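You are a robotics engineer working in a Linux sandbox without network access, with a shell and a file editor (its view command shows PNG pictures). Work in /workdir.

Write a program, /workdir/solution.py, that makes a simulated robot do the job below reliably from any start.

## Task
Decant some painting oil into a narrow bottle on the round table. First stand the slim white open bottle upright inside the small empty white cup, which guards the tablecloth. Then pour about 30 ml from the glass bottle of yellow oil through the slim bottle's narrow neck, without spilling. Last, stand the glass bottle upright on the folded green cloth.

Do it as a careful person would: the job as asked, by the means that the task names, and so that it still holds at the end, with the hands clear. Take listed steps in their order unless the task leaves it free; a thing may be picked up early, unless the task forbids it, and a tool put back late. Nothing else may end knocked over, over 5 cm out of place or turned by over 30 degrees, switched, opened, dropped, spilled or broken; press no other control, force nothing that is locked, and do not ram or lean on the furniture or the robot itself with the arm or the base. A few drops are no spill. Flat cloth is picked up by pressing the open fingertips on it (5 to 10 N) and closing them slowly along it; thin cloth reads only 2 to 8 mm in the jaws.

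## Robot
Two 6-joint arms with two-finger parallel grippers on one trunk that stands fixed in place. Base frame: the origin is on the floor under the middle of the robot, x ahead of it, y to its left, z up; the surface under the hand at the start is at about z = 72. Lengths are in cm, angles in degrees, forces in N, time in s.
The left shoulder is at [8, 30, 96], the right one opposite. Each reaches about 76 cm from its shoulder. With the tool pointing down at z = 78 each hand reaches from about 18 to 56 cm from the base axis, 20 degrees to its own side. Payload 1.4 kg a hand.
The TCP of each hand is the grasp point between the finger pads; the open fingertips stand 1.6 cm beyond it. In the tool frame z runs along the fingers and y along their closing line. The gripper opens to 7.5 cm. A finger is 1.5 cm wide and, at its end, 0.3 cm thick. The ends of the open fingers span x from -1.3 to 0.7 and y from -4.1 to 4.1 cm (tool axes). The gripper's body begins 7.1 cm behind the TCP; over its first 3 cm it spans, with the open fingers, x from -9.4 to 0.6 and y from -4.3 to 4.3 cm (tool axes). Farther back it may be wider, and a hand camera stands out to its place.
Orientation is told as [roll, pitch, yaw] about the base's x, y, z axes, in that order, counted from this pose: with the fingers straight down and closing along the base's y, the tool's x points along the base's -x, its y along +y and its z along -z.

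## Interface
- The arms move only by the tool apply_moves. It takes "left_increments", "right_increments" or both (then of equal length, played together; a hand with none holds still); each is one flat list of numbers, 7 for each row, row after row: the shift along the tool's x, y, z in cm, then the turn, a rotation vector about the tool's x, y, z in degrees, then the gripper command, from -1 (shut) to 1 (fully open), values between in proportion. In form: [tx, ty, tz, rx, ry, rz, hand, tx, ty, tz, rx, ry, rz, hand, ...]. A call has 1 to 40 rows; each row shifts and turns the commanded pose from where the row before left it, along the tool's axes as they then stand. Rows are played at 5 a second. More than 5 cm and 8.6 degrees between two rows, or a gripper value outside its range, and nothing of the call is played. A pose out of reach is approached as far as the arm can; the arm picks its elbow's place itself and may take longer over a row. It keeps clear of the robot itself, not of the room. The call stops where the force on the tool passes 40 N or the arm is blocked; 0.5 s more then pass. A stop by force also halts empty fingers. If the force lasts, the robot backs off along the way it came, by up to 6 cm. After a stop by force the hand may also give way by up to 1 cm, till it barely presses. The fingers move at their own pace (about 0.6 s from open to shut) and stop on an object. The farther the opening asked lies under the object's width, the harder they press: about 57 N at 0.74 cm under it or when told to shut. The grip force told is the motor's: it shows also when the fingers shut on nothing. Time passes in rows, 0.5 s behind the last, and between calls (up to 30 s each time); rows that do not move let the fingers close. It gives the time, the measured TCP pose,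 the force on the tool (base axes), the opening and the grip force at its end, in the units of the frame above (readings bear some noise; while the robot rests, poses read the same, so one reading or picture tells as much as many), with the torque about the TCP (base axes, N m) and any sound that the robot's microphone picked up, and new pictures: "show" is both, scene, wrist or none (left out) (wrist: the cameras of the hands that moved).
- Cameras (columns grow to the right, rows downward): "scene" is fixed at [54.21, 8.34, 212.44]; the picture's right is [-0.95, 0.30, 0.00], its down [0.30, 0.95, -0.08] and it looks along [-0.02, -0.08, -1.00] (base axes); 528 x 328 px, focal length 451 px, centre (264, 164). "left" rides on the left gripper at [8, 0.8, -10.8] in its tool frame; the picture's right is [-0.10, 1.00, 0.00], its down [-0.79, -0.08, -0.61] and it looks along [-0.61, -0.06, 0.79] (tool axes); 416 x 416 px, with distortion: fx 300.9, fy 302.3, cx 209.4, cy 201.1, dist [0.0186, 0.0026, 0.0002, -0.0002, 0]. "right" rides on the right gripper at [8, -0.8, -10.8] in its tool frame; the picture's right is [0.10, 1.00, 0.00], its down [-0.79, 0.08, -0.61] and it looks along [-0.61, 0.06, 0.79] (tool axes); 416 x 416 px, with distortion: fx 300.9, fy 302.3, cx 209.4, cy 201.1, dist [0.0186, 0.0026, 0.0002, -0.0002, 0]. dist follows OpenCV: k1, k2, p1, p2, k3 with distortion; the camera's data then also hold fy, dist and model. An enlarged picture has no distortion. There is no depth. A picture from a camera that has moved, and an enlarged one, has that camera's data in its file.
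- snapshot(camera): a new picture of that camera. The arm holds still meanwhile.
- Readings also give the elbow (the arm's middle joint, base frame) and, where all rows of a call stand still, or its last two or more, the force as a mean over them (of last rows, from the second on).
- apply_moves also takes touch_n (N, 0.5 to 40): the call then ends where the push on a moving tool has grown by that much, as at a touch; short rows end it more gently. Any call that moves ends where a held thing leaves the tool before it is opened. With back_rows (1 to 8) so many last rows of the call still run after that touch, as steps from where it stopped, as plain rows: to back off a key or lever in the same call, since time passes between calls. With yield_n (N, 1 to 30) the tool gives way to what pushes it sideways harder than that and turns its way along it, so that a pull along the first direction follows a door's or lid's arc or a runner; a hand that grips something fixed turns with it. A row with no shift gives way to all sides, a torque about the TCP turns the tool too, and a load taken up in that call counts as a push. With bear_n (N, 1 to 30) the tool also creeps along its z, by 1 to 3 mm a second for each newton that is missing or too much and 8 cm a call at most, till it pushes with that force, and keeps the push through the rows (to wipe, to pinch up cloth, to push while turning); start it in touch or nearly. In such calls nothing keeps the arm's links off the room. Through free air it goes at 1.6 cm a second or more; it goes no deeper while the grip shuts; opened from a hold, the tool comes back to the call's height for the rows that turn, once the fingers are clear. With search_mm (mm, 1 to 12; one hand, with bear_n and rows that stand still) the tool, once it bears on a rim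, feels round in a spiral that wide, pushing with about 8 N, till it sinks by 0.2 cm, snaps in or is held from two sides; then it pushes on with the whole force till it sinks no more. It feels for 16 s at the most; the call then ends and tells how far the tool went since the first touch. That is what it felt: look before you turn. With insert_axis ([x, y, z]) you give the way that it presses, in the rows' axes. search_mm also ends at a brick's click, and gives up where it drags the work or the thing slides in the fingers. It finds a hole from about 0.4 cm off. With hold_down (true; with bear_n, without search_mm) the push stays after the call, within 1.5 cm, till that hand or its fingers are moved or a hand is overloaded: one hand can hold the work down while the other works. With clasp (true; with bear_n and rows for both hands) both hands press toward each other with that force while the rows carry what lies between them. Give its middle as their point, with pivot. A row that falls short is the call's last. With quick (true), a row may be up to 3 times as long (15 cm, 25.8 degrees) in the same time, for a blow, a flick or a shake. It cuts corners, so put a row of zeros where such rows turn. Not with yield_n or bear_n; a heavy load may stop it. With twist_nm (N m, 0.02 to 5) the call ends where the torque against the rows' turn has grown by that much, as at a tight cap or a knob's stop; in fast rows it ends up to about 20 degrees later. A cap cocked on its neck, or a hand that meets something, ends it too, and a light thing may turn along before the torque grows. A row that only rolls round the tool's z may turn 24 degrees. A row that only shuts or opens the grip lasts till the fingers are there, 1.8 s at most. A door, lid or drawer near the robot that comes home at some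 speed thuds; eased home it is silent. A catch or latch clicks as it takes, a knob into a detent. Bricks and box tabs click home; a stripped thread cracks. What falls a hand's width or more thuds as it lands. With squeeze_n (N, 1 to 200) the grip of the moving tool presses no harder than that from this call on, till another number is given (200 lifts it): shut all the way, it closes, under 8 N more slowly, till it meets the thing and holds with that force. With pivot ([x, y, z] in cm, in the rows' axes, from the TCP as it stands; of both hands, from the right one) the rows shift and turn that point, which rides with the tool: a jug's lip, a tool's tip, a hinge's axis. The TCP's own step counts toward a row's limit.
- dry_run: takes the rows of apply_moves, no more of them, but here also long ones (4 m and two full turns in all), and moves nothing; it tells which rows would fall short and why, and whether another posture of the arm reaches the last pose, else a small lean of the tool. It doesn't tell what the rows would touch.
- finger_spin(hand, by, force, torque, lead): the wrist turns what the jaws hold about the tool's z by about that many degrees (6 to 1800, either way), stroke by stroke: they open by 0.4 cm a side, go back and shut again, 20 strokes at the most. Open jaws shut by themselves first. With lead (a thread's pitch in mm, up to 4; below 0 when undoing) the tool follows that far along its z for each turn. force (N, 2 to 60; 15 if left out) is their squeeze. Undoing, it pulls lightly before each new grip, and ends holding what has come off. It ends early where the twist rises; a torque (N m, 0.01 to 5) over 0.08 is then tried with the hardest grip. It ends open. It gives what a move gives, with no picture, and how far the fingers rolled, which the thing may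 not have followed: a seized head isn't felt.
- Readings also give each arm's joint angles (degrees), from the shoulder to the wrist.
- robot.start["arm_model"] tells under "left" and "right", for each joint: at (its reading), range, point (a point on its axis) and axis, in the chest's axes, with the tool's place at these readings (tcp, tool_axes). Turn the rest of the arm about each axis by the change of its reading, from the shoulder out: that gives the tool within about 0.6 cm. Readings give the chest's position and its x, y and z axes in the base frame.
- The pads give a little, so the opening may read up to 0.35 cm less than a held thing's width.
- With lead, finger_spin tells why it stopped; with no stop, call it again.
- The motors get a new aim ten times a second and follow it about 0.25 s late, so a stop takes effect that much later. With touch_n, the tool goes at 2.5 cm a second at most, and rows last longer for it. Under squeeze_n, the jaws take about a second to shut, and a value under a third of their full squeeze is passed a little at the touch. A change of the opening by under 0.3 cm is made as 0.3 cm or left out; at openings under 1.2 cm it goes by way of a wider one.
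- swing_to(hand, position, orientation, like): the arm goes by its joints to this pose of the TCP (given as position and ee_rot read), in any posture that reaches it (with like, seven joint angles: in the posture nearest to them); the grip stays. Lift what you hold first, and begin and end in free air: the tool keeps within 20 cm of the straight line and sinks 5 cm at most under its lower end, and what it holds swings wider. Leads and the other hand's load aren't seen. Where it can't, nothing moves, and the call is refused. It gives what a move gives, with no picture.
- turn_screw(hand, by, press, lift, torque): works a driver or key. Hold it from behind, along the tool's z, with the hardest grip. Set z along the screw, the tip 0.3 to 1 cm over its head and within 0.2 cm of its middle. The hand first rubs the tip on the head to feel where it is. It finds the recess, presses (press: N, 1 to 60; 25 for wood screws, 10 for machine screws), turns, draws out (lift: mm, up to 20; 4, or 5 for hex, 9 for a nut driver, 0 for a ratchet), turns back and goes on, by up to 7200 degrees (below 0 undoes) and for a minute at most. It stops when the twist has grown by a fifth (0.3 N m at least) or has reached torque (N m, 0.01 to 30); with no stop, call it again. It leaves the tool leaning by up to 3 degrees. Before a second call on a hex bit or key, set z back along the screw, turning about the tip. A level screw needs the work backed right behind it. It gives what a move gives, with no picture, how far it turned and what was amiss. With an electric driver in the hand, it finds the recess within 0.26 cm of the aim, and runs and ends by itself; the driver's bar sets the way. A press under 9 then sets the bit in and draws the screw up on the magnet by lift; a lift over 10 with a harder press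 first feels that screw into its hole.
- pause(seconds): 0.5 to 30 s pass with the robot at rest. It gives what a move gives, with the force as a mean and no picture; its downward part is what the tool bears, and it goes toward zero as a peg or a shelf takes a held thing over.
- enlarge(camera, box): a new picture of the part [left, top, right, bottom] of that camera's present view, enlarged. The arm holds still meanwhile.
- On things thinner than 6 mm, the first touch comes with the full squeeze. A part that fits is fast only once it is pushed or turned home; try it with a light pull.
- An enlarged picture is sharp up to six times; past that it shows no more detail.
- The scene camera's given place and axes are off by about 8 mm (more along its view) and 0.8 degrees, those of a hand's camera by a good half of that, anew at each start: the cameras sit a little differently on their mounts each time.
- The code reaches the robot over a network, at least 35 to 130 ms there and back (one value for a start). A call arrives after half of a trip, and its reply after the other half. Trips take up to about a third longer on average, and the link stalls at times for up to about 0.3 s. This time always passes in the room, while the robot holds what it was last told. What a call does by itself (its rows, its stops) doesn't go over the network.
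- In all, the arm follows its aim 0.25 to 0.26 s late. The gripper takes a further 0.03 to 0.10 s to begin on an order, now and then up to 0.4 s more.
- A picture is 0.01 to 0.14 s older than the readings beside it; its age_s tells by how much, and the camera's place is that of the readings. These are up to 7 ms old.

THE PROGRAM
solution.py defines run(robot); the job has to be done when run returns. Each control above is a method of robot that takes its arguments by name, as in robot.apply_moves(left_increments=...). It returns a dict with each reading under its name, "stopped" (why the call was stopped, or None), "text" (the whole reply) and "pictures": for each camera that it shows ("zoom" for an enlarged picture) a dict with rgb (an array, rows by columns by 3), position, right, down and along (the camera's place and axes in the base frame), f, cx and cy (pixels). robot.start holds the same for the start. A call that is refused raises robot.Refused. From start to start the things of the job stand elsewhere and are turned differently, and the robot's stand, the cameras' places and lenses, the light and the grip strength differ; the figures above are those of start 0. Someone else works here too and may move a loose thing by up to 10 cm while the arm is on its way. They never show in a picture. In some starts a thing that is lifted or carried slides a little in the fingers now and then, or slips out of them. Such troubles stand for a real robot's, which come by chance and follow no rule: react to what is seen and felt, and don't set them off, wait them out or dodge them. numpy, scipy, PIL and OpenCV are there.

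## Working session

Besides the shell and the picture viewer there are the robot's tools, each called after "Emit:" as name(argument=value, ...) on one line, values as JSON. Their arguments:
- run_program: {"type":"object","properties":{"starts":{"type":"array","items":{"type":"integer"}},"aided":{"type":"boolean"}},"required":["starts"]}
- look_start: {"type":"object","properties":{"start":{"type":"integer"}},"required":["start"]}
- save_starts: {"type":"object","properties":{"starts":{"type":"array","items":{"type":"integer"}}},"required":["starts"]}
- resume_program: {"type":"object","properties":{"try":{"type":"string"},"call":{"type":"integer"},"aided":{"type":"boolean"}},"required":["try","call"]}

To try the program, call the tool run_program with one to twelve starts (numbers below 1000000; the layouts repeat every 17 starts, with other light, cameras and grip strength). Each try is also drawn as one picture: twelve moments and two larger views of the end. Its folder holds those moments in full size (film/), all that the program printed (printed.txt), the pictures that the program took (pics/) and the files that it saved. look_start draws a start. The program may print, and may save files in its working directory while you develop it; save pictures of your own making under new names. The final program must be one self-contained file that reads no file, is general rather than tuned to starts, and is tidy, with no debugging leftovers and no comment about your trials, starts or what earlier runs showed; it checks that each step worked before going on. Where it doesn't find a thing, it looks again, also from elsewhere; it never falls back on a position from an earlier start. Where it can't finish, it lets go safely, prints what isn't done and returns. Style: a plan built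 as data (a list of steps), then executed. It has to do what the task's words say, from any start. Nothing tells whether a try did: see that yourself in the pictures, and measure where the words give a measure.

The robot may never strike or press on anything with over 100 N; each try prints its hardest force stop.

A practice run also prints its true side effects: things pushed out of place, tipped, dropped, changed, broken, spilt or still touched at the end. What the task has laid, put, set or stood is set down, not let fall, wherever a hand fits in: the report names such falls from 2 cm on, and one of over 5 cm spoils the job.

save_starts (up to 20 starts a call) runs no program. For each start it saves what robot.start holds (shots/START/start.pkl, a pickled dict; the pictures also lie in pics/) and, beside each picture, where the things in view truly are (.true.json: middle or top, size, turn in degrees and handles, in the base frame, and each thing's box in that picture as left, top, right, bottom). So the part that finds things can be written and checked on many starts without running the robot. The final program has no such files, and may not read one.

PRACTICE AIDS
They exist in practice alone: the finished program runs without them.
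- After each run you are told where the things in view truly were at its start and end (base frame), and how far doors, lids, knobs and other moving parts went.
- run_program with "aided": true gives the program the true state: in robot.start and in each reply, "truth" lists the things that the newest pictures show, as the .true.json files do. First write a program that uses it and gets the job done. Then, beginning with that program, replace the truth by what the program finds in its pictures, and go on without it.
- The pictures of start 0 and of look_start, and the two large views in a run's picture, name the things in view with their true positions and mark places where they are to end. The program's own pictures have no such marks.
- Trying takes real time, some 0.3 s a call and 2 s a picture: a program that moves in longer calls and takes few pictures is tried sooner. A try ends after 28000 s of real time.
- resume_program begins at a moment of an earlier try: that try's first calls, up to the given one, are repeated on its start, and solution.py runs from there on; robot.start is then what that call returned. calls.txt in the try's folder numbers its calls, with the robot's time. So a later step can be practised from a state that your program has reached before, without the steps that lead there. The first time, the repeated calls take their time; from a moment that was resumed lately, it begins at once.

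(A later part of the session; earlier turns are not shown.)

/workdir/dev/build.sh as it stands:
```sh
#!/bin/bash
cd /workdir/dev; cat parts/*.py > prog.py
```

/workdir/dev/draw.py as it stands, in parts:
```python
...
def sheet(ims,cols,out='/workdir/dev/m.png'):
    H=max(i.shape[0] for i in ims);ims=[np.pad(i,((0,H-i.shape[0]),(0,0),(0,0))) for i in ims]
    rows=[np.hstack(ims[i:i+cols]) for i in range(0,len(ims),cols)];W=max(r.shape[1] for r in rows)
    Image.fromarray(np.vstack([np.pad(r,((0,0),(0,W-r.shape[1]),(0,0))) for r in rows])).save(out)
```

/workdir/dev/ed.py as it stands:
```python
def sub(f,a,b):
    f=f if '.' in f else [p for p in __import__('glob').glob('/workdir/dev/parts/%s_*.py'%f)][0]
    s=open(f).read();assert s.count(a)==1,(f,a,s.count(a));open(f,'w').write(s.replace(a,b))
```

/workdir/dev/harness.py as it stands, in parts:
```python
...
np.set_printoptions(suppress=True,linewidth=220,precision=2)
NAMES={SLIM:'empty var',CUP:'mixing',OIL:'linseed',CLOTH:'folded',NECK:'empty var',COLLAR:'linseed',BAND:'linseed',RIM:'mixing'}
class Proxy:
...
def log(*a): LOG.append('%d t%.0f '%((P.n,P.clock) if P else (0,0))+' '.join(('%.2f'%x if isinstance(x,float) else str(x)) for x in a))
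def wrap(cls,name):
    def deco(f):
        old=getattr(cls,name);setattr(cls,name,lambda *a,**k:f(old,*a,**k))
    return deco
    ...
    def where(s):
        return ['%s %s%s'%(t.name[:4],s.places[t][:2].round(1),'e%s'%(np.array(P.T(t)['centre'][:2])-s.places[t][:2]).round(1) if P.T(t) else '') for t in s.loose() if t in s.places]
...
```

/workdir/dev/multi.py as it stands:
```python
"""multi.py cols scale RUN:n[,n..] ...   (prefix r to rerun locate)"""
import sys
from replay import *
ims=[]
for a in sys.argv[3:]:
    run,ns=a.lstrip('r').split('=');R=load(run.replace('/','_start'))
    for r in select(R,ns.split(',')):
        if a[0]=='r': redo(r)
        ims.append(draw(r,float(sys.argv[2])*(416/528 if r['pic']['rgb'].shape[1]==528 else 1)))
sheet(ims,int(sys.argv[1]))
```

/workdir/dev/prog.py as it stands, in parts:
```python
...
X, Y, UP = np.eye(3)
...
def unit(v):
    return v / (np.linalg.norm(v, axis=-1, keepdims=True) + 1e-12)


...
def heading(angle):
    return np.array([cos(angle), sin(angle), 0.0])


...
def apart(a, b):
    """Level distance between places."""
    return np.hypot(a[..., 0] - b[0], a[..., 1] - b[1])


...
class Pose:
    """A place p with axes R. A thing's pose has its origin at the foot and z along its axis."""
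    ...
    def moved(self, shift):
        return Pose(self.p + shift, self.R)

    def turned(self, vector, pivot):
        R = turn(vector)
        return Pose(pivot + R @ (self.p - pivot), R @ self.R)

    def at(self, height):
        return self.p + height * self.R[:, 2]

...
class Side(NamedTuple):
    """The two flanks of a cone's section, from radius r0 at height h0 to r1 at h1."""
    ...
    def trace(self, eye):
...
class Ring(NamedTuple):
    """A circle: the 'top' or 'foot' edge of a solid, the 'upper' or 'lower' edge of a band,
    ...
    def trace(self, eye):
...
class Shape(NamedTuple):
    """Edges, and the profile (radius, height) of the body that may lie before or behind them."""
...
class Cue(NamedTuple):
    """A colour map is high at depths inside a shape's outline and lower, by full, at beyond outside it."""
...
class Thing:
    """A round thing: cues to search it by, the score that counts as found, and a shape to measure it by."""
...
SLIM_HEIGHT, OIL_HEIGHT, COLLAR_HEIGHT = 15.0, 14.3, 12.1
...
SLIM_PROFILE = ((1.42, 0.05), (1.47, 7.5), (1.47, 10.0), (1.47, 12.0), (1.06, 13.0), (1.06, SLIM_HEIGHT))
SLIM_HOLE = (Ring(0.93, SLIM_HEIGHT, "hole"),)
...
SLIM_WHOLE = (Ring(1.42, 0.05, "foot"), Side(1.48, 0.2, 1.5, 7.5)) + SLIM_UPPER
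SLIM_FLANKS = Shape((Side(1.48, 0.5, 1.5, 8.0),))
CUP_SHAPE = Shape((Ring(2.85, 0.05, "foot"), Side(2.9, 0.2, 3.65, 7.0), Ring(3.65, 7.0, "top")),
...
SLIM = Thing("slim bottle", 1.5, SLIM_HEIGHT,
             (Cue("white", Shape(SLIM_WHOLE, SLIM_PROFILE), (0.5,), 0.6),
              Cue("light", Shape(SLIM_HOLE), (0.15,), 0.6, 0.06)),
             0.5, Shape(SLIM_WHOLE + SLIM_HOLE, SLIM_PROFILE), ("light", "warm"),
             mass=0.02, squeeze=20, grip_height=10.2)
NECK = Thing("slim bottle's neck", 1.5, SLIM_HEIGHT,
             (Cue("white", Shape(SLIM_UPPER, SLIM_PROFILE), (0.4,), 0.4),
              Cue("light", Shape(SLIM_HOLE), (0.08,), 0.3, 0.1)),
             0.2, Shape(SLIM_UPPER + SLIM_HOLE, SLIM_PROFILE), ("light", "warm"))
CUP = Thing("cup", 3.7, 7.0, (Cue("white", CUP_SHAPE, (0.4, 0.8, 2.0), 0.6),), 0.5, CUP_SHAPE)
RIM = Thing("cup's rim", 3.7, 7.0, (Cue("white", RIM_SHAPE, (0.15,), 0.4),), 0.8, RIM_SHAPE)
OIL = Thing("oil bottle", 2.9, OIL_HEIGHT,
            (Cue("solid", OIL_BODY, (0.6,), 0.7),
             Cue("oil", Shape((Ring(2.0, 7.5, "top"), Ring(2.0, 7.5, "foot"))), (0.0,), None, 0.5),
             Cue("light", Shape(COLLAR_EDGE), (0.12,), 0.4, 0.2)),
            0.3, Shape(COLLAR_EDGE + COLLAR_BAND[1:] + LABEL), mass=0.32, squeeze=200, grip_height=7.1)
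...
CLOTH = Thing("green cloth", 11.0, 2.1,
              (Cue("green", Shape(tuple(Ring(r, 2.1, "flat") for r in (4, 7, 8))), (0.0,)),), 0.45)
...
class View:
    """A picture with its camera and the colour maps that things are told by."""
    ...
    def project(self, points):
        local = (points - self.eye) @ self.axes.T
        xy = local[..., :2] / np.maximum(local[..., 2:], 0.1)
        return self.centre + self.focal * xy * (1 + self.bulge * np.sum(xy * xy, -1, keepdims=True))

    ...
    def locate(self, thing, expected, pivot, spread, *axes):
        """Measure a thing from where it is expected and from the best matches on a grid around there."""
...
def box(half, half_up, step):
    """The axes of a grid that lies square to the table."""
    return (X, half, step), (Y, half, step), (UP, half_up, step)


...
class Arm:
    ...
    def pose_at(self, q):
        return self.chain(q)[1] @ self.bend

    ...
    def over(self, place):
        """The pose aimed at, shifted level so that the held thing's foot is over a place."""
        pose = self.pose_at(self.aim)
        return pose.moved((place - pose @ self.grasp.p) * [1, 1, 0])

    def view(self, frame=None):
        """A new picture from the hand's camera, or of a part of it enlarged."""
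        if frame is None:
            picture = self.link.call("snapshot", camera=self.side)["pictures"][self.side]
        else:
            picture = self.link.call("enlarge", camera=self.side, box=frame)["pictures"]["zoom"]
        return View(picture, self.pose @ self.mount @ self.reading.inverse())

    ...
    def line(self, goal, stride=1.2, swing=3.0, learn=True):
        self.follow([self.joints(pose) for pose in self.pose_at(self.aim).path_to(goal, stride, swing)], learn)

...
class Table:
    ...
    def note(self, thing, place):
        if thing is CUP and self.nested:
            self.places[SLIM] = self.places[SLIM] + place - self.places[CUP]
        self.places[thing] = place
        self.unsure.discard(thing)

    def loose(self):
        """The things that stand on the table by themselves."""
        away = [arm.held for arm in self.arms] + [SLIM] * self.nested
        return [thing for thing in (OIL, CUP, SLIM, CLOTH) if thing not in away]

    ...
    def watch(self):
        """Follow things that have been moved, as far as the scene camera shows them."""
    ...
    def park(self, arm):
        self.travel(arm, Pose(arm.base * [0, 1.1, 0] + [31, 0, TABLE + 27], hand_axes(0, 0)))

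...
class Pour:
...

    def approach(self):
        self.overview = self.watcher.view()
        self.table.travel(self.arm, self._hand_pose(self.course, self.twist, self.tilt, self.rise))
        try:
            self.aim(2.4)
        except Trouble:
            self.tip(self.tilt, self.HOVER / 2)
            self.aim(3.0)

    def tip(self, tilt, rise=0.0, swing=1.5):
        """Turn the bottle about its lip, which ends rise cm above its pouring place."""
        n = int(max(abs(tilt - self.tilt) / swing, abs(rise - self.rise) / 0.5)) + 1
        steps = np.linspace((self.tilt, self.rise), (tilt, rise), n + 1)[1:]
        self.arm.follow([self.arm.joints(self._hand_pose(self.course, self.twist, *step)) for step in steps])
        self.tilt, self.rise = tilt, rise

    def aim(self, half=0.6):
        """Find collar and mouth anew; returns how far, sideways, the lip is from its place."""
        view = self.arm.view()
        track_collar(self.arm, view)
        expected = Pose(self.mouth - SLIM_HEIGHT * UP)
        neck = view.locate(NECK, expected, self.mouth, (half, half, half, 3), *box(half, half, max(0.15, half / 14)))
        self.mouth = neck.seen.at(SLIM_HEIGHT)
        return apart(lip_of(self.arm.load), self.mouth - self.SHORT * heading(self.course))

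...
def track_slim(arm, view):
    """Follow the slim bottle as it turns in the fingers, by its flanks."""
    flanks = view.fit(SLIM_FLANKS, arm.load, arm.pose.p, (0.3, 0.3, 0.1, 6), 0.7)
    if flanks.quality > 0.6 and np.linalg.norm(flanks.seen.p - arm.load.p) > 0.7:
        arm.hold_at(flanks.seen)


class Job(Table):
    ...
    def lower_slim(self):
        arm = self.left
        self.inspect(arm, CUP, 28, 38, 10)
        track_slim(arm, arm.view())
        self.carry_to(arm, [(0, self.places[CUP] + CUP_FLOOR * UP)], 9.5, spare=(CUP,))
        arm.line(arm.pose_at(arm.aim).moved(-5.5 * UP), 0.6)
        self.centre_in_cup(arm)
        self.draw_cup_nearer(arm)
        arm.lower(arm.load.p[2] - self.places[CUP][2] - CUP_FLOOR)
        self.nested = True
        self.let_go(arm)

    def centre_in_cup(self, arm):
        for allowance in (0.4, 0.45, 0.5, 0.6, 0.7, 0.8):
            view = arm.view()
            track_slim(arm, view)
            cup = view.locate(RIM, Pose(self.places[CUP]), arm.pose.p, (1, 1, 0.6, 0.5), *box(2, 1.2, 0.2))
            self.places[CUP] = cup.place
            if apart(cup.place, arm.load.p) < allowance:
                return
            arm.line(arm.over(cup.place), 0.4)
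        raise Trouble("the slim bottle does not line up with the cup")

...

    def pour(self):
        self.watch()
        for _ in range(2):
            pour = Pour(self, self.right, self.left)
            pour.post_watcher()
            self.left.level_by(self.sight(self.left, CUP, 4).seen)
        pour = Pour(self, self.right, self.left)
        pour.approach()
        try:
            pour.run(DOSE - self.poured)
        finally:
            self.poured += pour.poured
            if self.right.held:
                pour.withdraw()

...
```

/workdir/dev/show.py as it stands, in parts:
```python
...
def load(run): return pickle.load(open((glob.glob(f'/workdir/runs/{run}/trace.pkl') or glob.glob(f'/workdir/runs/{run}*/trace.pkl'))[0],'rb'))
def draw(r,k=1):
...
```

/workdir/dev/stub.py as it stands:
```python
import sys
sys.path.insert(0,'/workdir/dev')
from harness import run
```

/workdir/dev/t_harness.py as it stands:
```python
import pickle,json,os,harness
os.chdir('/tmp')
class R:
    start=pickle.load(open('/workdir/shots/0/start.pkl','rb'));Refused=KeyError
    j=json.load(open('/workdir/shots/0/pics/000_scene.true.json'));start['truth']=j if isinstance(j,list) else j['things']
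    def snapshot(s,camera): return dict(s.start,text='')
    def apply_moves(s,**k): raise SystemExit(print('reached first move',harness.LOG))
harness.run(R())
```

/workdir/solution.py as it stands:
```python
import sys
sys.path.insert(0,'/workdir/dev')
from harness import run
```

```bash
cd /workdir/dev; cat > t_first.py <<'E'
import glob,pickle,sys
from show import *
np.set_printoptions(suppress=True,precision=2,linewidth=200)
S=[]
for f in sorted(glob.glob('/workdir/runs/*/trace.pkl')):
    try: R=pickle.load(open(f,'rb'))
    except Exception as e: print(f,e);continue
    k=0
    for r in R:
        ms=[m for m in r['marks'] if m.get('thing')=='NECK']
        if ms and any(m.get('thing')=='COLLAR' for m in r['marks']):
            m=ms[0];k+=1
            if m['spread'][0]>1.5 or k in(2,3,8,16): S.append(dict(tag='%s/%d'%(f.split('/')[-2],r['n']),pic=r['pic'],corr=r['corr'],m=m,first=m['spread'][0]>1.5,marks=r['marks'],n=r['n']))
pickle.dump(S,open('/tmp/first.pkl','wb'));print(len(S),sum(s['first'] for s in S))
F=[s for s in S if s['first']]
print([(s['tag'],round(s['m']['q'],2)) for s in F])
sheet([draw(s,0.6) for s in F[-48:]],8)
E
python t_first.py; cat show.py
```

```text
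198 74
[('014_start15/49', np.float64(0.93)), ('016_start1/54', np.float64(0.98)), ('016_start2/49', np.float64(0.96)), ('019_start0/66', np.float64(0.9)), ('019_start0/79', np.float64(0.59)), ('019_start0/92', np.float64(0.15)), ('019_start0/104', np.float64(0.73)), ('019_start0/116', np.float64(0.62)), ('020_start0/58', np.float64(1.0)), ('020_start0/60', np.float64(0.97)), ('020_start4/57', np.float64(0.94)), ('022_start17/57', np.float64(0.13)), ('022_start17/59', np.float64(0.04)), ('022_start17/72', np.float64(0.07)), ('022_start17/74', np.float64(0.05)), ('022_start17/87', np.float64(0.04)), ('022_start17/89', np.float64(0.03)), ('022_start17/102', np.float64(0.05)), ('022_start17/104', np.float64(0.22)), ('022_start17/117', np.float64(0.08)), ('022_start17/119', np.float64(0.06)), ('023_start17/57', np.float64(0.94)), ('024_start17/57', np.float64(0.86)), ('025_start105/85', np.float64(0.91)), ('025_start105/103', np.float64(0.93)), ('025_start105/120', np.float64(1.0)), ('025_start105/122', np.float64(0.93)), ('025_start109/60', np.float64(1.0)), ('025_start110/58', np.float64(0.94)), ('025_start112/76', np.float64(0.33)), ('025_start112/78', np.float64(0.22)), ('025_start118/52', np.float64(0.8)), ('026_start109/56', np.float64(0.87)), ('026_start111/56', np.float64(0.93)), ('026_start112/56', np.float64(0.29)), ('026_start112/58', np.float64(0.94)), ('026_start118/77', np.float64(0.8)), ('028_start103/70', np.float64(0.91)), ('028_start103/111', np.float64(0.54)), ('028_start103/113', np.float64(0.5)), ('028_start103/127', np.float64(0.5)), ('028_start103/129', np.float64(0.5)), ('028_start103/143', np.float64(0.55)), ('028_start104/57', np.float64(0.9)), ('028_start107/54', np.float64(0.95)), ('028_start108/61', np.float64(0.92)), ('028_start114/57', np.float64(0.92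)), ('028_start115/57', np.float64(0.98)), ('028_start116/58', np.float64(0.92)), ('028_start117/57', np.float64(0.88)), ('029_start103/57', np.float64(0.85)), ('029_start103/80', np.float64(0.23)), ('029_start103/82', np.float64(0.37)), ('029_start103/96', np.float64(0.28)), ('029_start103/98', np.float64(0.32)), ('029_start103/112', np.float64(0.21)), ('029_start103/114', np.float64(0.37)), ('029_start103/128', np.float64(0.2)), ('029_start103/130', np.float64(0.15)), ('032_start103/57', np.float64(0.79)), ('032_start120/57', np.float64(0.89)), ('032_start121/76', np.float64(0.91)), ('034_start1/54', np.float64(0.98)), ('034_start112/55', np.float64(0.84)), ('034_start120/57', np.float64(0.9)), ('034_start137/54', np.float64(0.95)), ('035_start112/61', np.float64(0.89)), ('035_start128/57', np.float64(0.85)), ('035_start135/107', np.float64(0.9)), ('036_start125/74', np.float64(0.98)), ('036_start131/74', np.float64(0.93)), ('036_start132/58', np.float64(0.91)), ('036_start135/61', np.float64(0.29)), ('036_start135/63', np.float64(0.3))]
"""show.py RUN cols scale n n n | n:m:step  -> overlays of the pictures taken at those calls"""
import pickle,glob,sys
import prog
from draw import *
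def load(run): return pickle.load(open((glob.glob(f'/workdir/runs/{run}/trace.pkl') or glob.glob(f'/workdir/runs/{run}*/trace.pkl'))[0],'rb'))
def draw(r,k=1):
    v=View(r['pic'],Pose(*r['corr']));it=[];tx=str(r['n'])
    for m,col in zip(r['marks'],[(255,0,0),(0,255,0),(0,0,255),(255,0,255)]*3):
        if 'thing' in m: it.append((getattr(prog,m['thing']).shape,Pose(*m['seen']),col));tx+=' %.2f/%.2f'%(m['score'],m['q'])
        elif 'spot' in m:
            th=getattr(prog,m['name']);it.append((th.shape or th.cues[0].shape,Pose(m['spot']),col))
        else:
            c=Pose(*m['bottle']);a=c.R[:,2];side=unit(np.cross(UP,a));side*=np.sign(side@(v.eye-c.p));o=c.at(12.1)+m['level']*UP;u=unit(a*[1,1,0])
            it.append((np.array([o-d*u+w*side for d,w in((4.2,2.7),(3.6,2.7),(2.5,2.5),(1.6,2.1))]),Pose(),(0,255,255)));tx+=' L%.2f'%m['level']
    return overlay(r['pic'],v,it,k,tx)
if __name__=='__main__':
    R=load(sys.argv[1]);sel=[]
    for a in sys.argv[4:]:
        if ':' in a:
            b=[int(x) for x in a.split(':')];sel+=[r for r in R if b[0]<=r['n']<=b[1]][::b[2] if len(b)>2 else 1]
        else: sel+=[r for r in R if r['n']==int(a)]
    sheet([draw(r,float(sys.argv[3])*(416/528 if r['pic']['rgb'].shape[1]==528 else 1)) for r in sel],int(sys.argv[2]))
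```

View /workdir/dev/m.png

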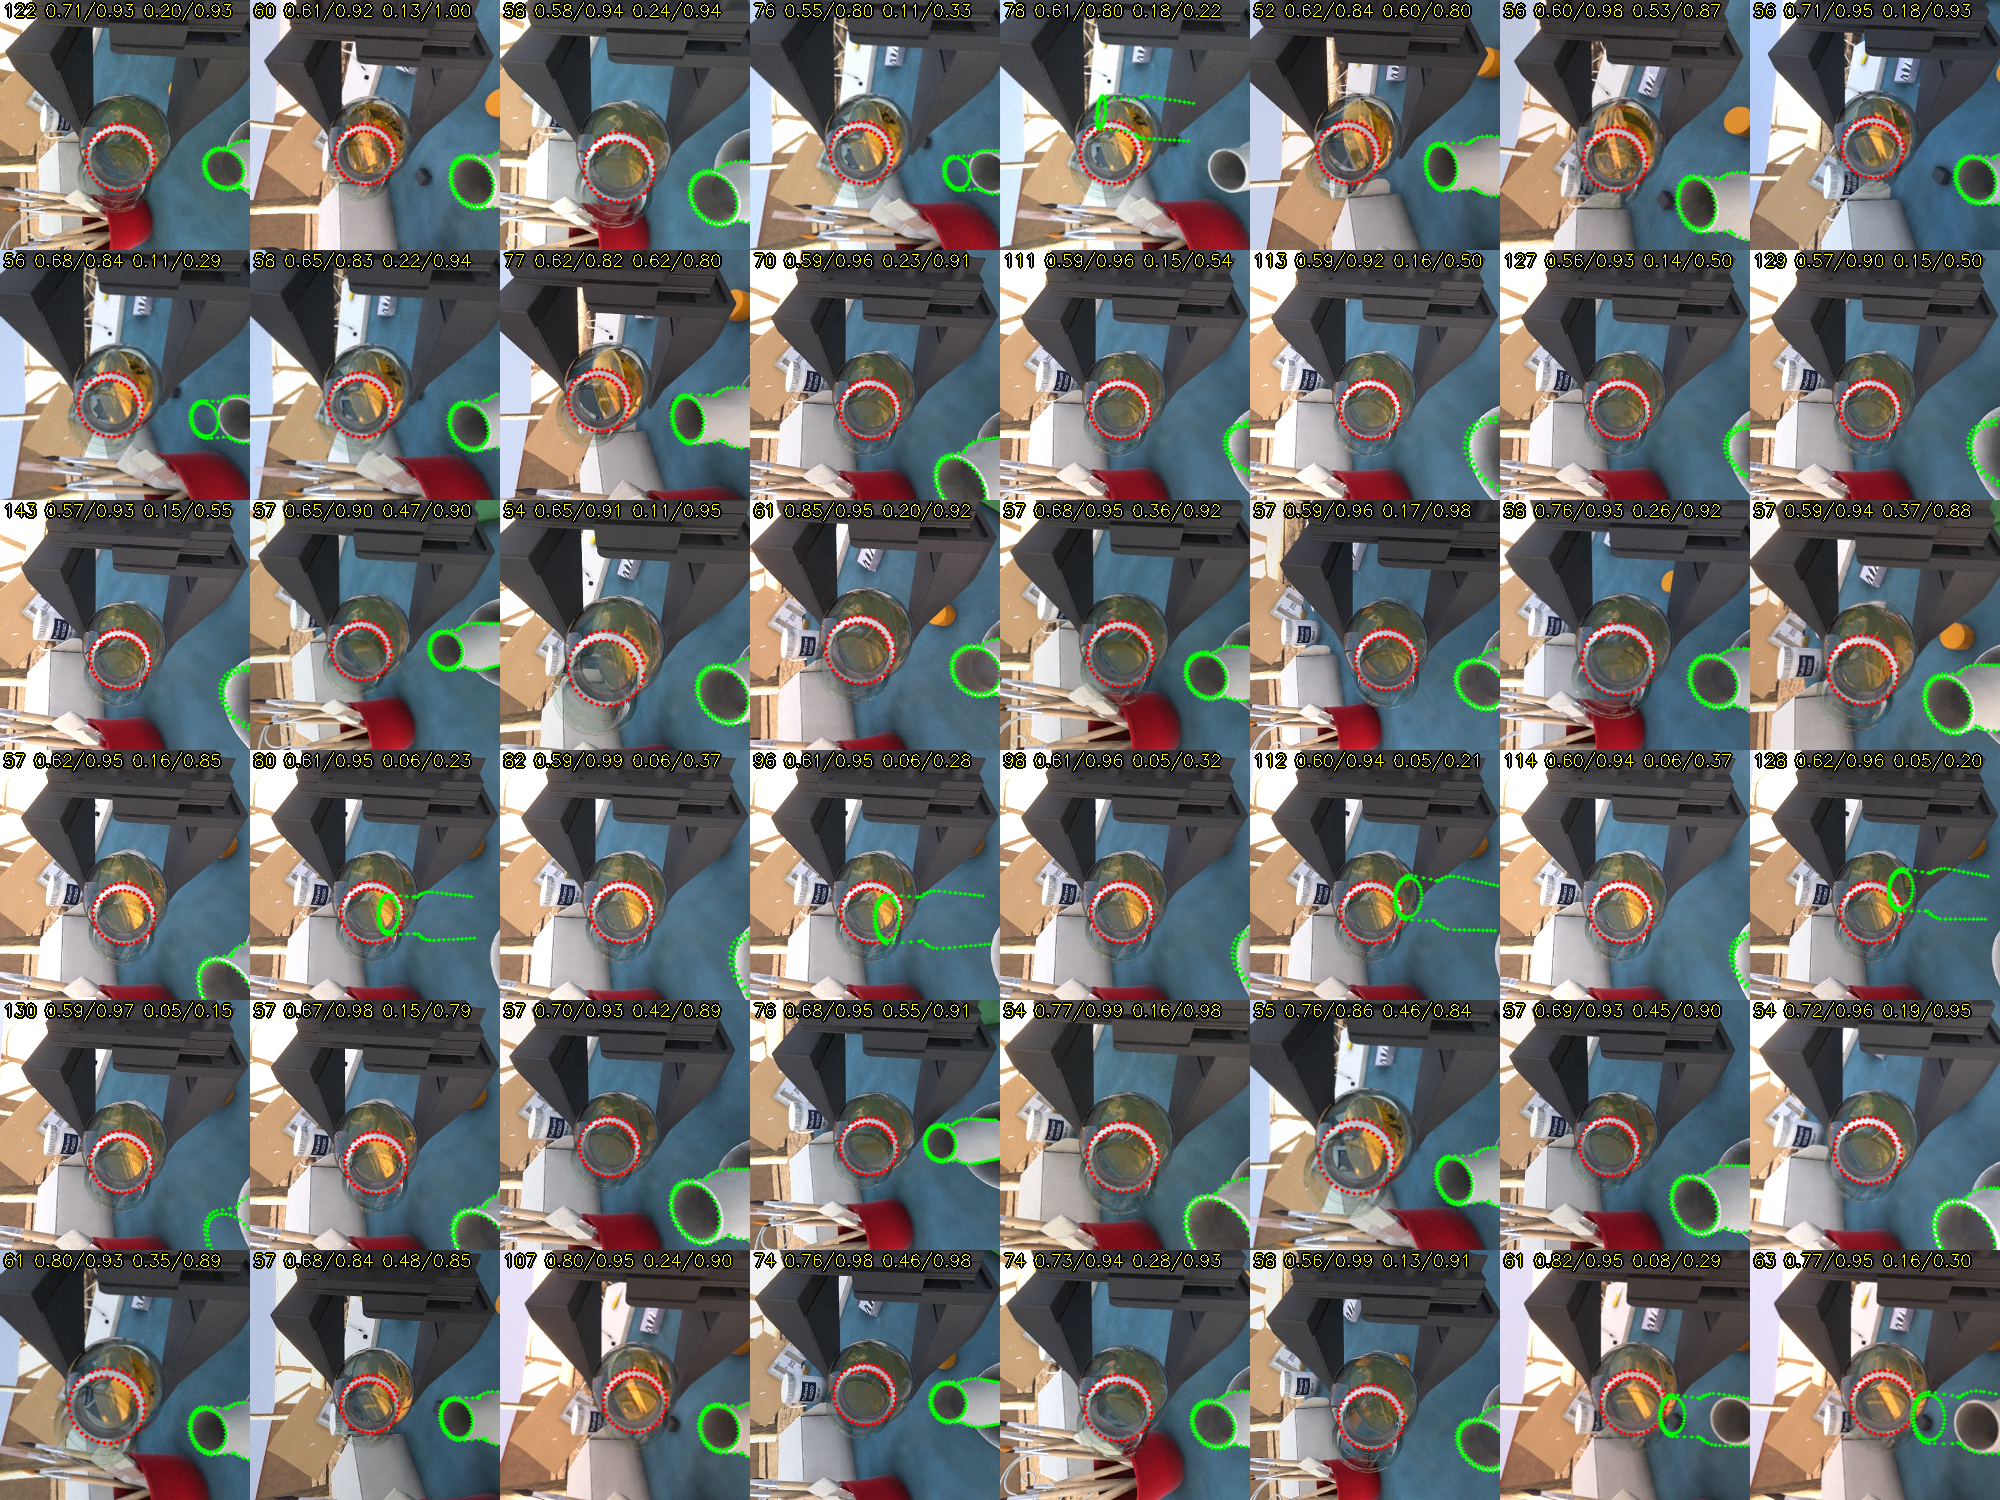

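```bash
cd /workdir/dev; cat > t_first2.py <<'E'
import pickle,sys,time,dataclasses
from multiprocessing import Pool
from show import *
np.set_printoptions(suppress=True,precision=2,linewidth=200)
S=pickle.load(open('/tmp/first.pkl','rb'))
S=[s for s in S if s['m']['q']>0.75 and (s['first'] or s['n']%3==0)]
H=SLIM_HEIGHT
TOP=Shape((Side(1.06,14.0,1.06,H),Ring(1.06,H,'top')),((1.06,13.0),(1.06,H)))
TOP2=Shape((Side(1.06,13.0,1.06,H),Ring(1.06,H,'top')),SLIM_PROFILE)
FLAT=Shape((Ring(1.0,H,'flat'),))
HOLE=Shape(SLIM_HOLE)
def V(*c): return dataclasses.replace(NECK,cues=c)
VAR={'old':NECK,
 'a':V(Cue('solid',TOP,(0.3,),0.3),Cue('light',HOLE,(0.08,),0.3,0.1)),
 'b':V(Cue('solid',FLAT,(0.2,0.6)),Cue('light',HOLE,(0.0,0.08,0.16),0.35,0.1)),
 'c':V(Cue('solid',TOP,(0.3,),0.3),Cue('light',HOLE,(0.0,0.08,0.16),0.35,0.1),Cue('white',FLAT,(-0.06,0.0,0.06),None,0.5)),
 'd':V(Cue('white',FLAT,(-0.08,0.0,0.08),None,0.5),Cue('light',HOLE,(0.0,0.08,0.16),0.35,0.1),Cue('solid',FLAT,(0.3,0.7))),
}
def job(a):
    i,name=a;s=S[i];m=s['m'];rng=np.random.default_rng(i);T=Pose(*m['seen']).at(H);out=[]
    for cut in (None,1.3,0.6):
        pic=dict(s['pic']);v=View(pic,Pose(*s['corr']))
        if cut is not None:
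            u=v.project(T)[0]-cut*v.focal[0]/((T-v.eye)@v.axes[2])
            if u>0: pic['rgb']=pic['rgb'][:,int(u):];pic['cx']-=int(u);v=View(pic,Pose(*s['corr']))
        E=T+rng.uniform(-1.8,1.8,3);half=2.4;t0=time.time()
        try:
            f=v.locate(VAR[name],Pose(E-H*UP),E,(half,half,half,3),*box(half,half,max(0.15,half/14)))
            d=f.seen.at(H)-T;out.append(0 if np.linalg.norm(np.cross(d,unit(T-v.eye)))<0.3 and np.linalg.norm(d)<0.9 else 2)
        except Trouble: out.append(1)
    return out+[time.time()-t0]
if __name__=='__main__':
  with Pool() as p:
    for name in sys.argv[1:]:
        r=np.array(p.map(job,[(i,name) for i in range(len(S))]))
        print(name,len(S),[np.bincount(r[:,k].astype(int),minlength=3).tolist() for k in range(3)],'%.2fs'%r[:,3].mean(),[S[i]['tag'] for i in np.where((r[:,:2]>0).any(1))[0]][:10])
E
nproc; OMP_NUM_THREADS=1 OPENBLAS_NUM_THREADS=1 timeout 560 python t_first2.py old a b
```

```text
2
old 84 [[80, 4, 0], [74, 8, 2], [45, 35, 4]] 1.50s ['020_start0/60', '020_start4/63', '025_start105/120', '025_start105/153', '026_start111/56', '028_start114/63', '028_start116/78', '032_start121/96', '035_start128/60', '035_start135/107']
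a 84 [[84, 0, 0], [84, 0, 0], [84, 0, 0]] 0.64s []
b 84 [[77, 6, 1], [81, 0, 3], [73, 5, 6]] 0.93s ['020_start4/63', '025_start105/153', '026_start109/78', '026_start111/78', '028_start103/90', '032_start103/57', '032_start121/96', '035_start135/150', '036_start125/93']
```

```bash
cd /workdir/dev; cat > t_first3.py <<'E'
from t_first2 import *
A=pickle.load(open('/tmp/first.pkl','rb'))
ims=[]
for s in A:
    m=s['m']
    if m['q']>0.75: continue
    v=View(s['pic'],Pose(*s['corr']));E=Pose(*m['expected']);mx=[0]
    oldm=v.match
    def mt(*a,**k):
        r=oldm(*a,**k);mx[0]=r.max();return r
    v.match=mt
    try: f=v.locate(VAR['a'],E,m['pivot'],m['spread'],*m['axes']);print(s['tag'],'sc %.2f q %.2f was %.2f'%(mx[0],f.quality,m['q']),f.place-E.p);m['seen']=(f.seen.p,f.seen.R);m['q']=f.quality;m['score']=mx[0];ims.append(draw(s,0.6))
    except Trouble: print(s['tag'],'fail sc %.2f'%mx[0],end='; ')
sheet(ims,6)
E
python t_first3.py
```

```text
019_start0/79 sc 0.21 q 0.59 was 0.59 [ 0.39 -0.17 -1.57]
019_start0/92 fail sc 0.09; 019_start0/104 sc 0.32 q 0.73 was 0.73 [ 0.53  0.09 -1.89]
019_start0/116 sc 0.15 q 0.62 was 0.62 [ 0.34 -0.02 -1.57]
022_start17/57 fail sc 0.05; 022_start17/59 fail sc 0.09; 022_start17/72 fail sc 0.06; 022_start17/74 fail sc 0.11; 022_start17/87 fail sc 0.05; 022_start17/89 fail sc 0.11; 022_start17/102 fail sc 0.04; 022_start17/104 fail sc 0.11; 022_start17/117 fail sc 0.05; 022_start17/119 fail sc 0.09; 025_start109/82 sc 0.74 q 0.73 was 0.73 [-0.02  0.06  0.03]
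025_start112/76 sc 0.78 q 1.00 was 0.33 [ 0.65 -0.41 -2.56]
025_start112/78 sc 0.91 q 0.93 was 0.22 [ 0.58 -0.26 -2.59]
026_start112/56 sc 0.80 q 1.00 was 0.29 [ 0.62 -0.45 -1.9 ]
028_start103/111 fail sc 0.25; 028_start103/113 sc 0.30 q 0.56 was 0.50 [-2.54 -0.35  1.26]
028_start103/127 fail sc 0.24; 028_start103/129 fail sc 0.27; 028_start103/143 sc 0.27 q 0.55 was 0.55 [-2.18 -0.3   1.02]
029_start103/80 fail sc 0.10; 029_start103/82 fail sc 0.19; 029_start103/96 fail sc 0.06; 029_start103/98 fail sc 0.20; 029_start103/112 fail sc 0.07; 029_start103/114 fail sc 0.20; 029_start103/128 fail sc 0.07; 029_start103/130 fail sc 0.18; 036_start125/117 sc 1.00 q 0.74 was 0.74 [-0.01  0.01 -0.02]
036_start135/61 sc 0.90 q 1.00 was 0.29 [ 0.34 -0.8  -0.52]
036_start135/63 sc 0.99 q 0.95 was 0.30 [ 0.32 -0.74 -0.5 ]
```

View /workdir/dev/m.png

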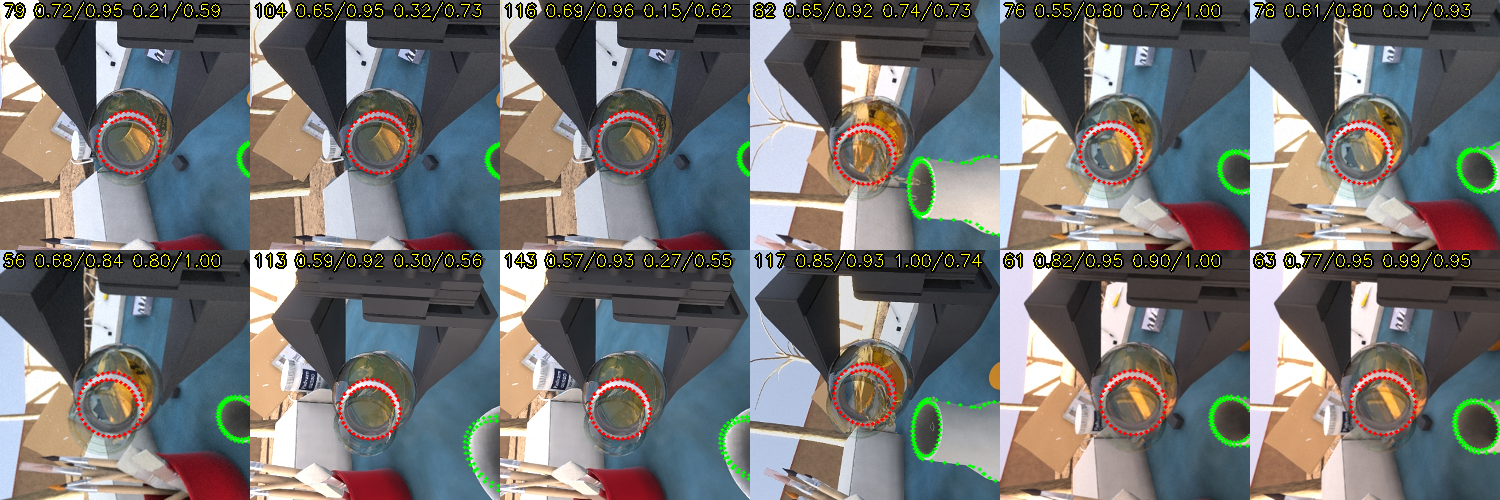

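```bash
cd /workdir/dev; cat > /tmp/e.py <<'E'
from ed import sub
sub('b','''CUP = Thing("cup"''','''MOUTH = Thing("slim bottle's mouth", 1.5, SLIM_HEIGHT,
              (Cue("solid", SLIM_TOP, (0.3,), 0.3), Cue("light", Shape(SLIM_HOLE), (0.08,), 0.3, 0.1)),
              1.0, NECK.shape, NECK.colours)
CUP = Thing("cup"''')
sub('b','''SLIM_FLANKS = ''','''SLIM_TOP = Shape((Side(1.06, 14.0, 1.06, SLIM_HEIGHT), Ring(1.06, SLIM_HEIGHT, "top")), SLIM_PROFILE[-2:])
SLIM_FLANKS = ''')
sub('f','''        neck = view.locate(NECK, expected, self.mouth, (half, half, half, 3), *box(half, half, max(0.15, half / 14)))
        self.mouth = neck.seen.at(SLIM_HEIGHT)
''','''        found = view.locate(MOUTH, expected, self.mouth, (half, half, half, 3), *box(half, half, max(0.15, half / 14)))
        self.mouth = found.seen.at(SLIM_HEIGHT)
''')
sub('f','''    def approach(self):
        self.overview''','''    def approach(self):
        """Bring the lip over the mouth; if that is out of the picture, a little lower and farther on."""
        self.overview''')
sub('f','''            self.tip(self.tilt, self.HOVER / 2)
''','''            self.mouth = self.mouth + 0.8 * heading(self.course)
            self.tip(self.tilt, self.HOVER / 2)
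''')
sub('g','''    def pour(self):
        self.watch()
''','''    def pour(self):
        self.park(self.left)
        self.watch()
''')
sub('d','''        """The pose aimed at, shifted level so that the held thing's foot is over a place."""
        pose = self.pose_at(self.aim)
        return pose.moved((place - pose @ self.grasp.p) * [1, 1, 0])
''','''        """The pose that has the held thing upright over a place, as high as it is now meant to be."""
        pose = self.pose_at(self.aim)
        load = pose @ self.grasp
        return pose.turned(np.degrees(np.cross(load.R[:, 2], UP)), load.p).moved((place - load.p) * [1, 1, 0])
''')
sub('g','''        arm.line(arm.pose_at(arm.aim).moved(-5.5 * UP), 0.6)
''','''        track_slim(arm, arm.view())
        arm.line(arm.over(self.places[CUP]).moved(-5.5 * UP), 0.6)
''')
sub('g','''            if apart(cup.place, arm.load.p) < allowance:
''','''            if apart(cup.place, arm.load.p) < allowance and arm.load.tilt < 8 * allowance:
''')
sub('harness.py',"NECK:'empty var',","NECK:'empty var',MOUTH:'empty var',")
E
PYTHONPATH=. python /tmp/e.py; ./build.sh; grep -h -A3 'flanks q' ../runs/03[4-6]*/trace.txt | grep 'flanks q' | awk '{print $1,$2,$5,$7,$8,$9,$10}' | head -50
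```

```text
17 t37 0.97 [-0.18 0.01 0.03] d
20 t49 0.95 [-0.41 0.08 0.01] d
17 t42 1.00 [ 0.08 -0.07 -0.01]
20 t54 0.83 [ 0.12 -0. 0.
17 t37 0.97 [0.15 0.12 0. ]
20 t49 0.95 [0.11 0.12 0. ]
22 t51 0.96 [0.13 0.15 0. ]
17 t37 1.00 [0.21 0.16 0.02] d
20 t49 0.99 [0.08 0.12 0. ]
22 t50 0.99 [0.12 0.12 0. ]
17 t44 1.00 [ 0.17 -0.14 -0.01]
20 t55 0.84 [ 0.11 -0.12 0.
24 t64 0.84 [ 0.03 -0.14 -0.
26 t66 0.86 [ 0.06 -0.09 0.
17 t41 0.93 [ 0.17 -0.12 -0.02]
21 t57 0.87 [ 0.1 -0.17 0.
23 t59 0.92 [ 0.12 -0.15 0.
64 t161 1.00 [ 0.37 -0.03 0.05]
67 t174 0.82 [-0. -0.05 0. ]
69 t176 0.93 [ 0.11 -0.06 0.
73 t186 0.70 [-0.04 -0.08 0. ]
75 t188 0.73 [ 0.04 -0.06 0.
77 t190 0.83 [ 0.07 -0.09 0.
17 t40 1.00 [ 0.14 -0.08 -0.01]
20 t52 0.93 [-1.02 -0.08 0.04] d
22 t54 0.78 [-0.09 0.06 0. ]
17 t40 1.00 [ 0.17 -0.12 -0.02]
20 t52 0.90 [ 0.05 -0.14 0.
17 t40 1.00 [ 0.22 0.05 -0.02]
20 t52 0.67 [ 0.06 0.02 -0.
22 t54 0.67 [ 0.08 0.08 -0.
17 t40 1.00 [ 0.24 0.06 -0.02]
20 t51 0.89 [0.14 0.01 0. ]
24 t61 0.94 [0.07 0.03 0. ]
26 t63 0.90 [0.07 0.01 0. ]
```

```bash
cd /workdir/dev; python multi.py 4 1.0 036/125=16,20 036/131=20 036/132=20 036/135=20 035/128=20 034/1=20 034/120=20
```

```text
(no output)
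```

View /workdir/dev/m.png

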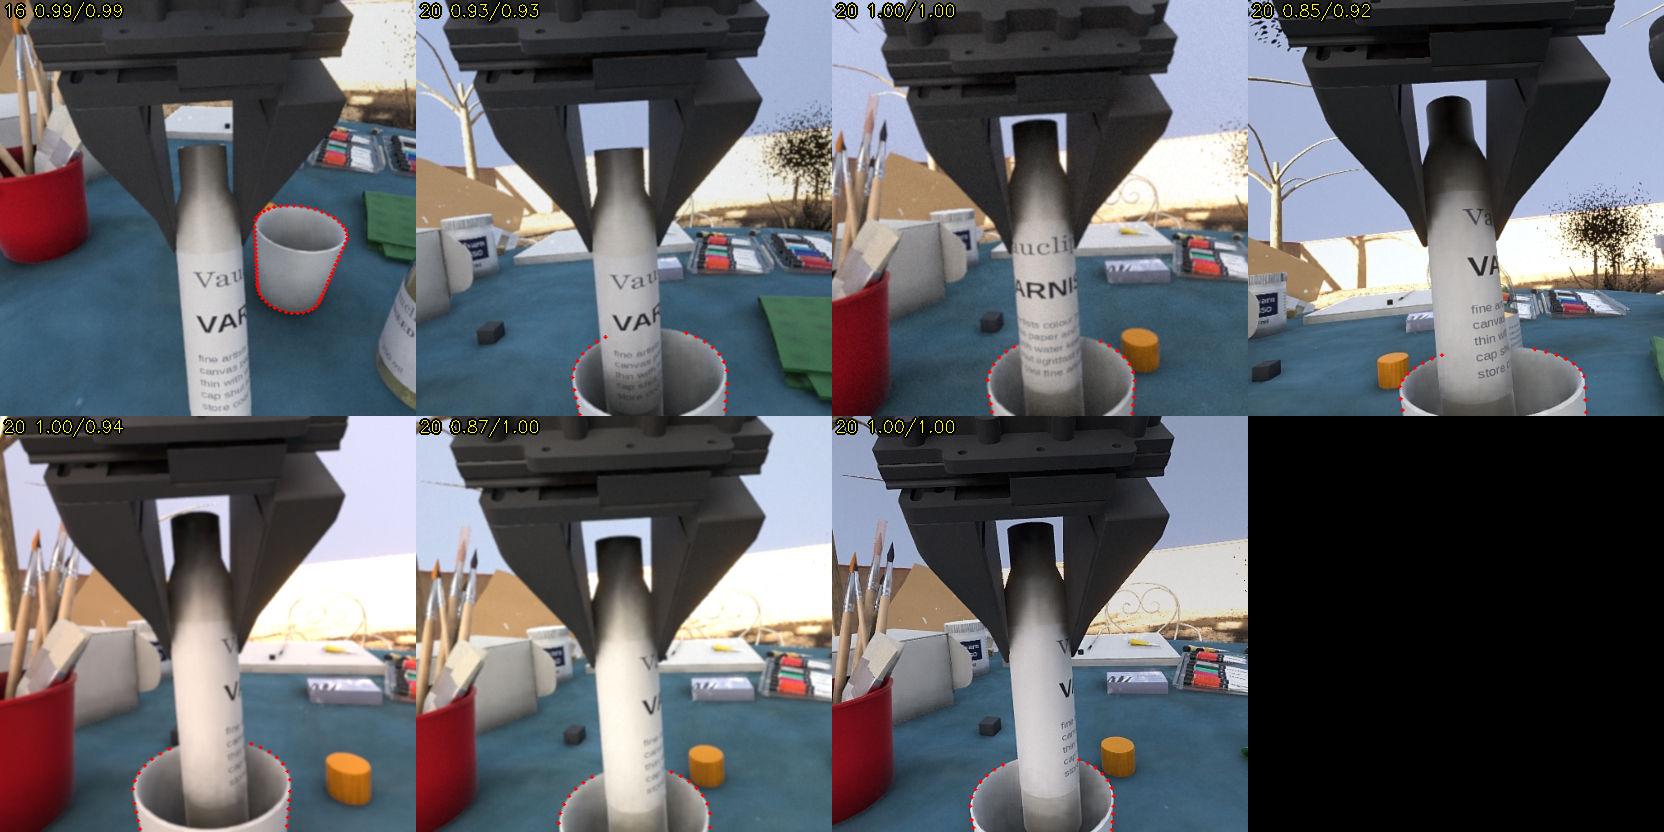

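```bash
cd /workdir/dev; cat > extra.py <<'E'
# emulate a mover: falsify the belief once per thing, just after the close look
FAKED=set()
def _fake(s,thing,d):
    best=None
    for a in range(0,360,20):
        p=s.places[thing]+d*heading(a+7)
        gap=min([apart(p,s.places[o]) for o in s.loose() if o not in(thing,CLOTH)]+[12])-0.3*max(0,apart(p,np.array([55,4,0.]))-8)
        if best is None or gap>best[0]: best=gap,p
    v=best[1]-s.places[thing];s.note(thing,best[1]);s.spots[thing]=s.spots[thing]+v;log('MOVED fake',thing.name,v)
@wrap(Table,'inspect')
def _(old,s,arm,thing,*a):
    old(s,arm,thing,*a)
    if (id(s),thing) not in FAKED:
        FAKED.add((id(s),thing));_fake(s,thing,{SLIM:6.5,CUP:8.5,OIL:7.5}[thing])
@wrap(Pour,'approach')
def _(old,s):
    if (id(s.table),'p') not in FAKED:
        FAKED.add((id(s.table),'p'));b=s.table.places[CUP].copy();_fake(s.table,CUP,7.0);s.mouth=s.mouth+s.table.places[CUP]-b
    old(s)
E
./build.sh; python t_harness.py | cut -c1-100; cp stub.py ../solution.py
```

```text
reached first move ['0 t0   see FINGERS sc 0.97 q 0.99 (0.19 0.99) d [ 0.42  0.52 -0.37] lean [ 0. -
```

Emit:
run_program(starts=[121,130], aided=true)

```text
start 121: the program ran to its end; ended at 386 s after 220 calls; force stops 0; side effects: none; picture: runs/037_start121/film.png
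truly, at the start (base frame, cm): empty varnish bottle middle [65.5, 11.4, 79.5], turned -148.0 degrees; mixing cup top [55.9, 3.5, 72.4], turned -154.0 degrees; linseed oil bottle middle [45.0, -7.1, 79.1], turned 20.0 degrees; folded cleaning cloth middle [60.5, -17.3, 73.0], turned 85.0 degrees; water tub middle [50.3, -48.4, 78.2], turned -153.0 degrees; white bottle cap middle [33.9, -5.7, 73.1], turned -135.0 degrees; paint tube middle [65.2, -37.9, 72.7], turned 130.0 degrees; paint tube middle [66.8, -39.7, 72.7], turned 130.0 degrees; tube cap middle [68.8, -34.9, 73.1], turned 130.0 degrees; mixing cup middle [55.9, 3.5, 75.5], turned -154.0 degrees; paint tube middle [68.4, -41.4, 72.7], turned 130.0 degrees; narrow white paintbrush middle [72.8, 21.7, 79.2], turned -157.0 degrees; tube cap middle [70.4, -36.7, 73.1], turned 130.0 degrees; wide orange flat paintbrush middle [76.0, 28.8, 83.9], turned -107.0 degrees; red brush pot middle [73.8, 23.2, 77.0], turned -135.0 degrees; paint tube middle [69.7, -43.4, 72.7], turned 130.0 degrees
truly, at the end (base frame, cm): empty varnish bottle middle [56.2, 3.5, 79.9], turned -159.0 degrees; mixing cup top [55.9, 3.5, 72.4], turned -154.0 degrees; linseed oil bottle middle [59.7, -16.4, 81.2], turned 6.0 degrees; folded cleaning cloth middle [60.5, -17.3, 73.0], turned 85.0 degrees; water tub middle [50.3, -48.4, 78.2], turned -153.0 degrees; white bottle cap middle [33.9, -5.7, 73.1], turned -135.0 degrees; paint tube middle [65.2, -37.9, 72.7], turned 130.0 degrees
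setback: the cup's rim is not where it was expected
setback: the oil bottle is not where it was expected
setback: the right hand's way is out of reach
looking again: the cup is not where it was expected
looking again: the cup is not where it was expected
done, with about 28 ml poured

start 130: the program ran to its end; ended at 470 s after 158 calls; force stops 0; side effects: none; picture: runs/037_start130/film.png
truly, at the start (base frame, cm): empty varnish bottle middle [70.5, 8.6, 79.5], turned -90.0 degrees; mixing cup top [58.3, 5.7, 72.4], turned -159.0 degrees; linseed oil bottle middle [46.5, -7.6, 79.1], turned 129.0 degrees; folded cleaning cloth middle [62.4, -20.7, 73.0], turned -68.0 degrees; white bottle cap middle [37.5, -9.2, 73.1], turned -135.0 degrees; water tub middle [53.9, -51.9, 78.2], turned -153.0 degrees; mixing cup middle [58.3, 5.7, 75.5], turned -159.0 degrees; paint tube middle [68.8, -41.5, 72.7], turned 130.0 degrees; tube cap middle [72.4, -38.4, 73.1], turned 130.0 degrees; paint tube middle [70.3, -43.2, 72.7], turned 130.0 degrees; tube cap middle [73.9, -40.2, 73.1], turned 130.0 degrees; paint tube middle [71.9, -45.0, 72.7], turned 130.0 degrees; narrow white paintbrush middle [76.3, 18.2, 79.2], turned -157.0 degrees; tube cap middle [75.5, -41.9, 73.1], turned 130.0 degrees; paint tube middle [73.2, -46.9, 72.7], turned 130.0 degrees; wide orange flat paintbrush middle [79.6, 25.2, 83.9], turned -107.0 degrees
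truly, at the end (base frame, cm): empty varnish bottle middle [57.9, 3.9, 79.6], turned -110.0 degrees; linseed oil bottle middle [46.6, -7.5, 79.1], turned 128.0 degrees; folded cleaning cloth middle [62.4, -20.7, 73.0], turned -68.0 degrees; white bottle cap middle [37.5, -9.2, 73.1], turned -135.0 degrees; water tub middle [53.9, -51.9, 78.2], turned -153.0 degrees
setback: the slim bottle is not where it was expected
setback: the cup's rim is not where it was expected
setback: the cup's rim is not where it was expected
setback: the oil bottle is not where it was expected
setback: the slim bottle's mouth is not where it was expected
looking again: the slim bottle's neck is not where it was expected
looking again: the slim bottle's neck is not where it was expected
looking again: the slim bottle's neck is not where it was expected
setback: the slim bottle does not stand in the cup
setback: the slim bottle is not to be seen
setback: the slim bottle is not to be seen
setback: the slim bottle is not to be seen
setback: the slim bottle is not to be seen
setback: the slim bottle is not to be seen
not done: find the things; pick up the slim bottle; stand the slim bottle in the cup; see that it stands upright; pour 30 ml into the slim bottle; stand the oil bottle on the cloth; take the hands clear
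```

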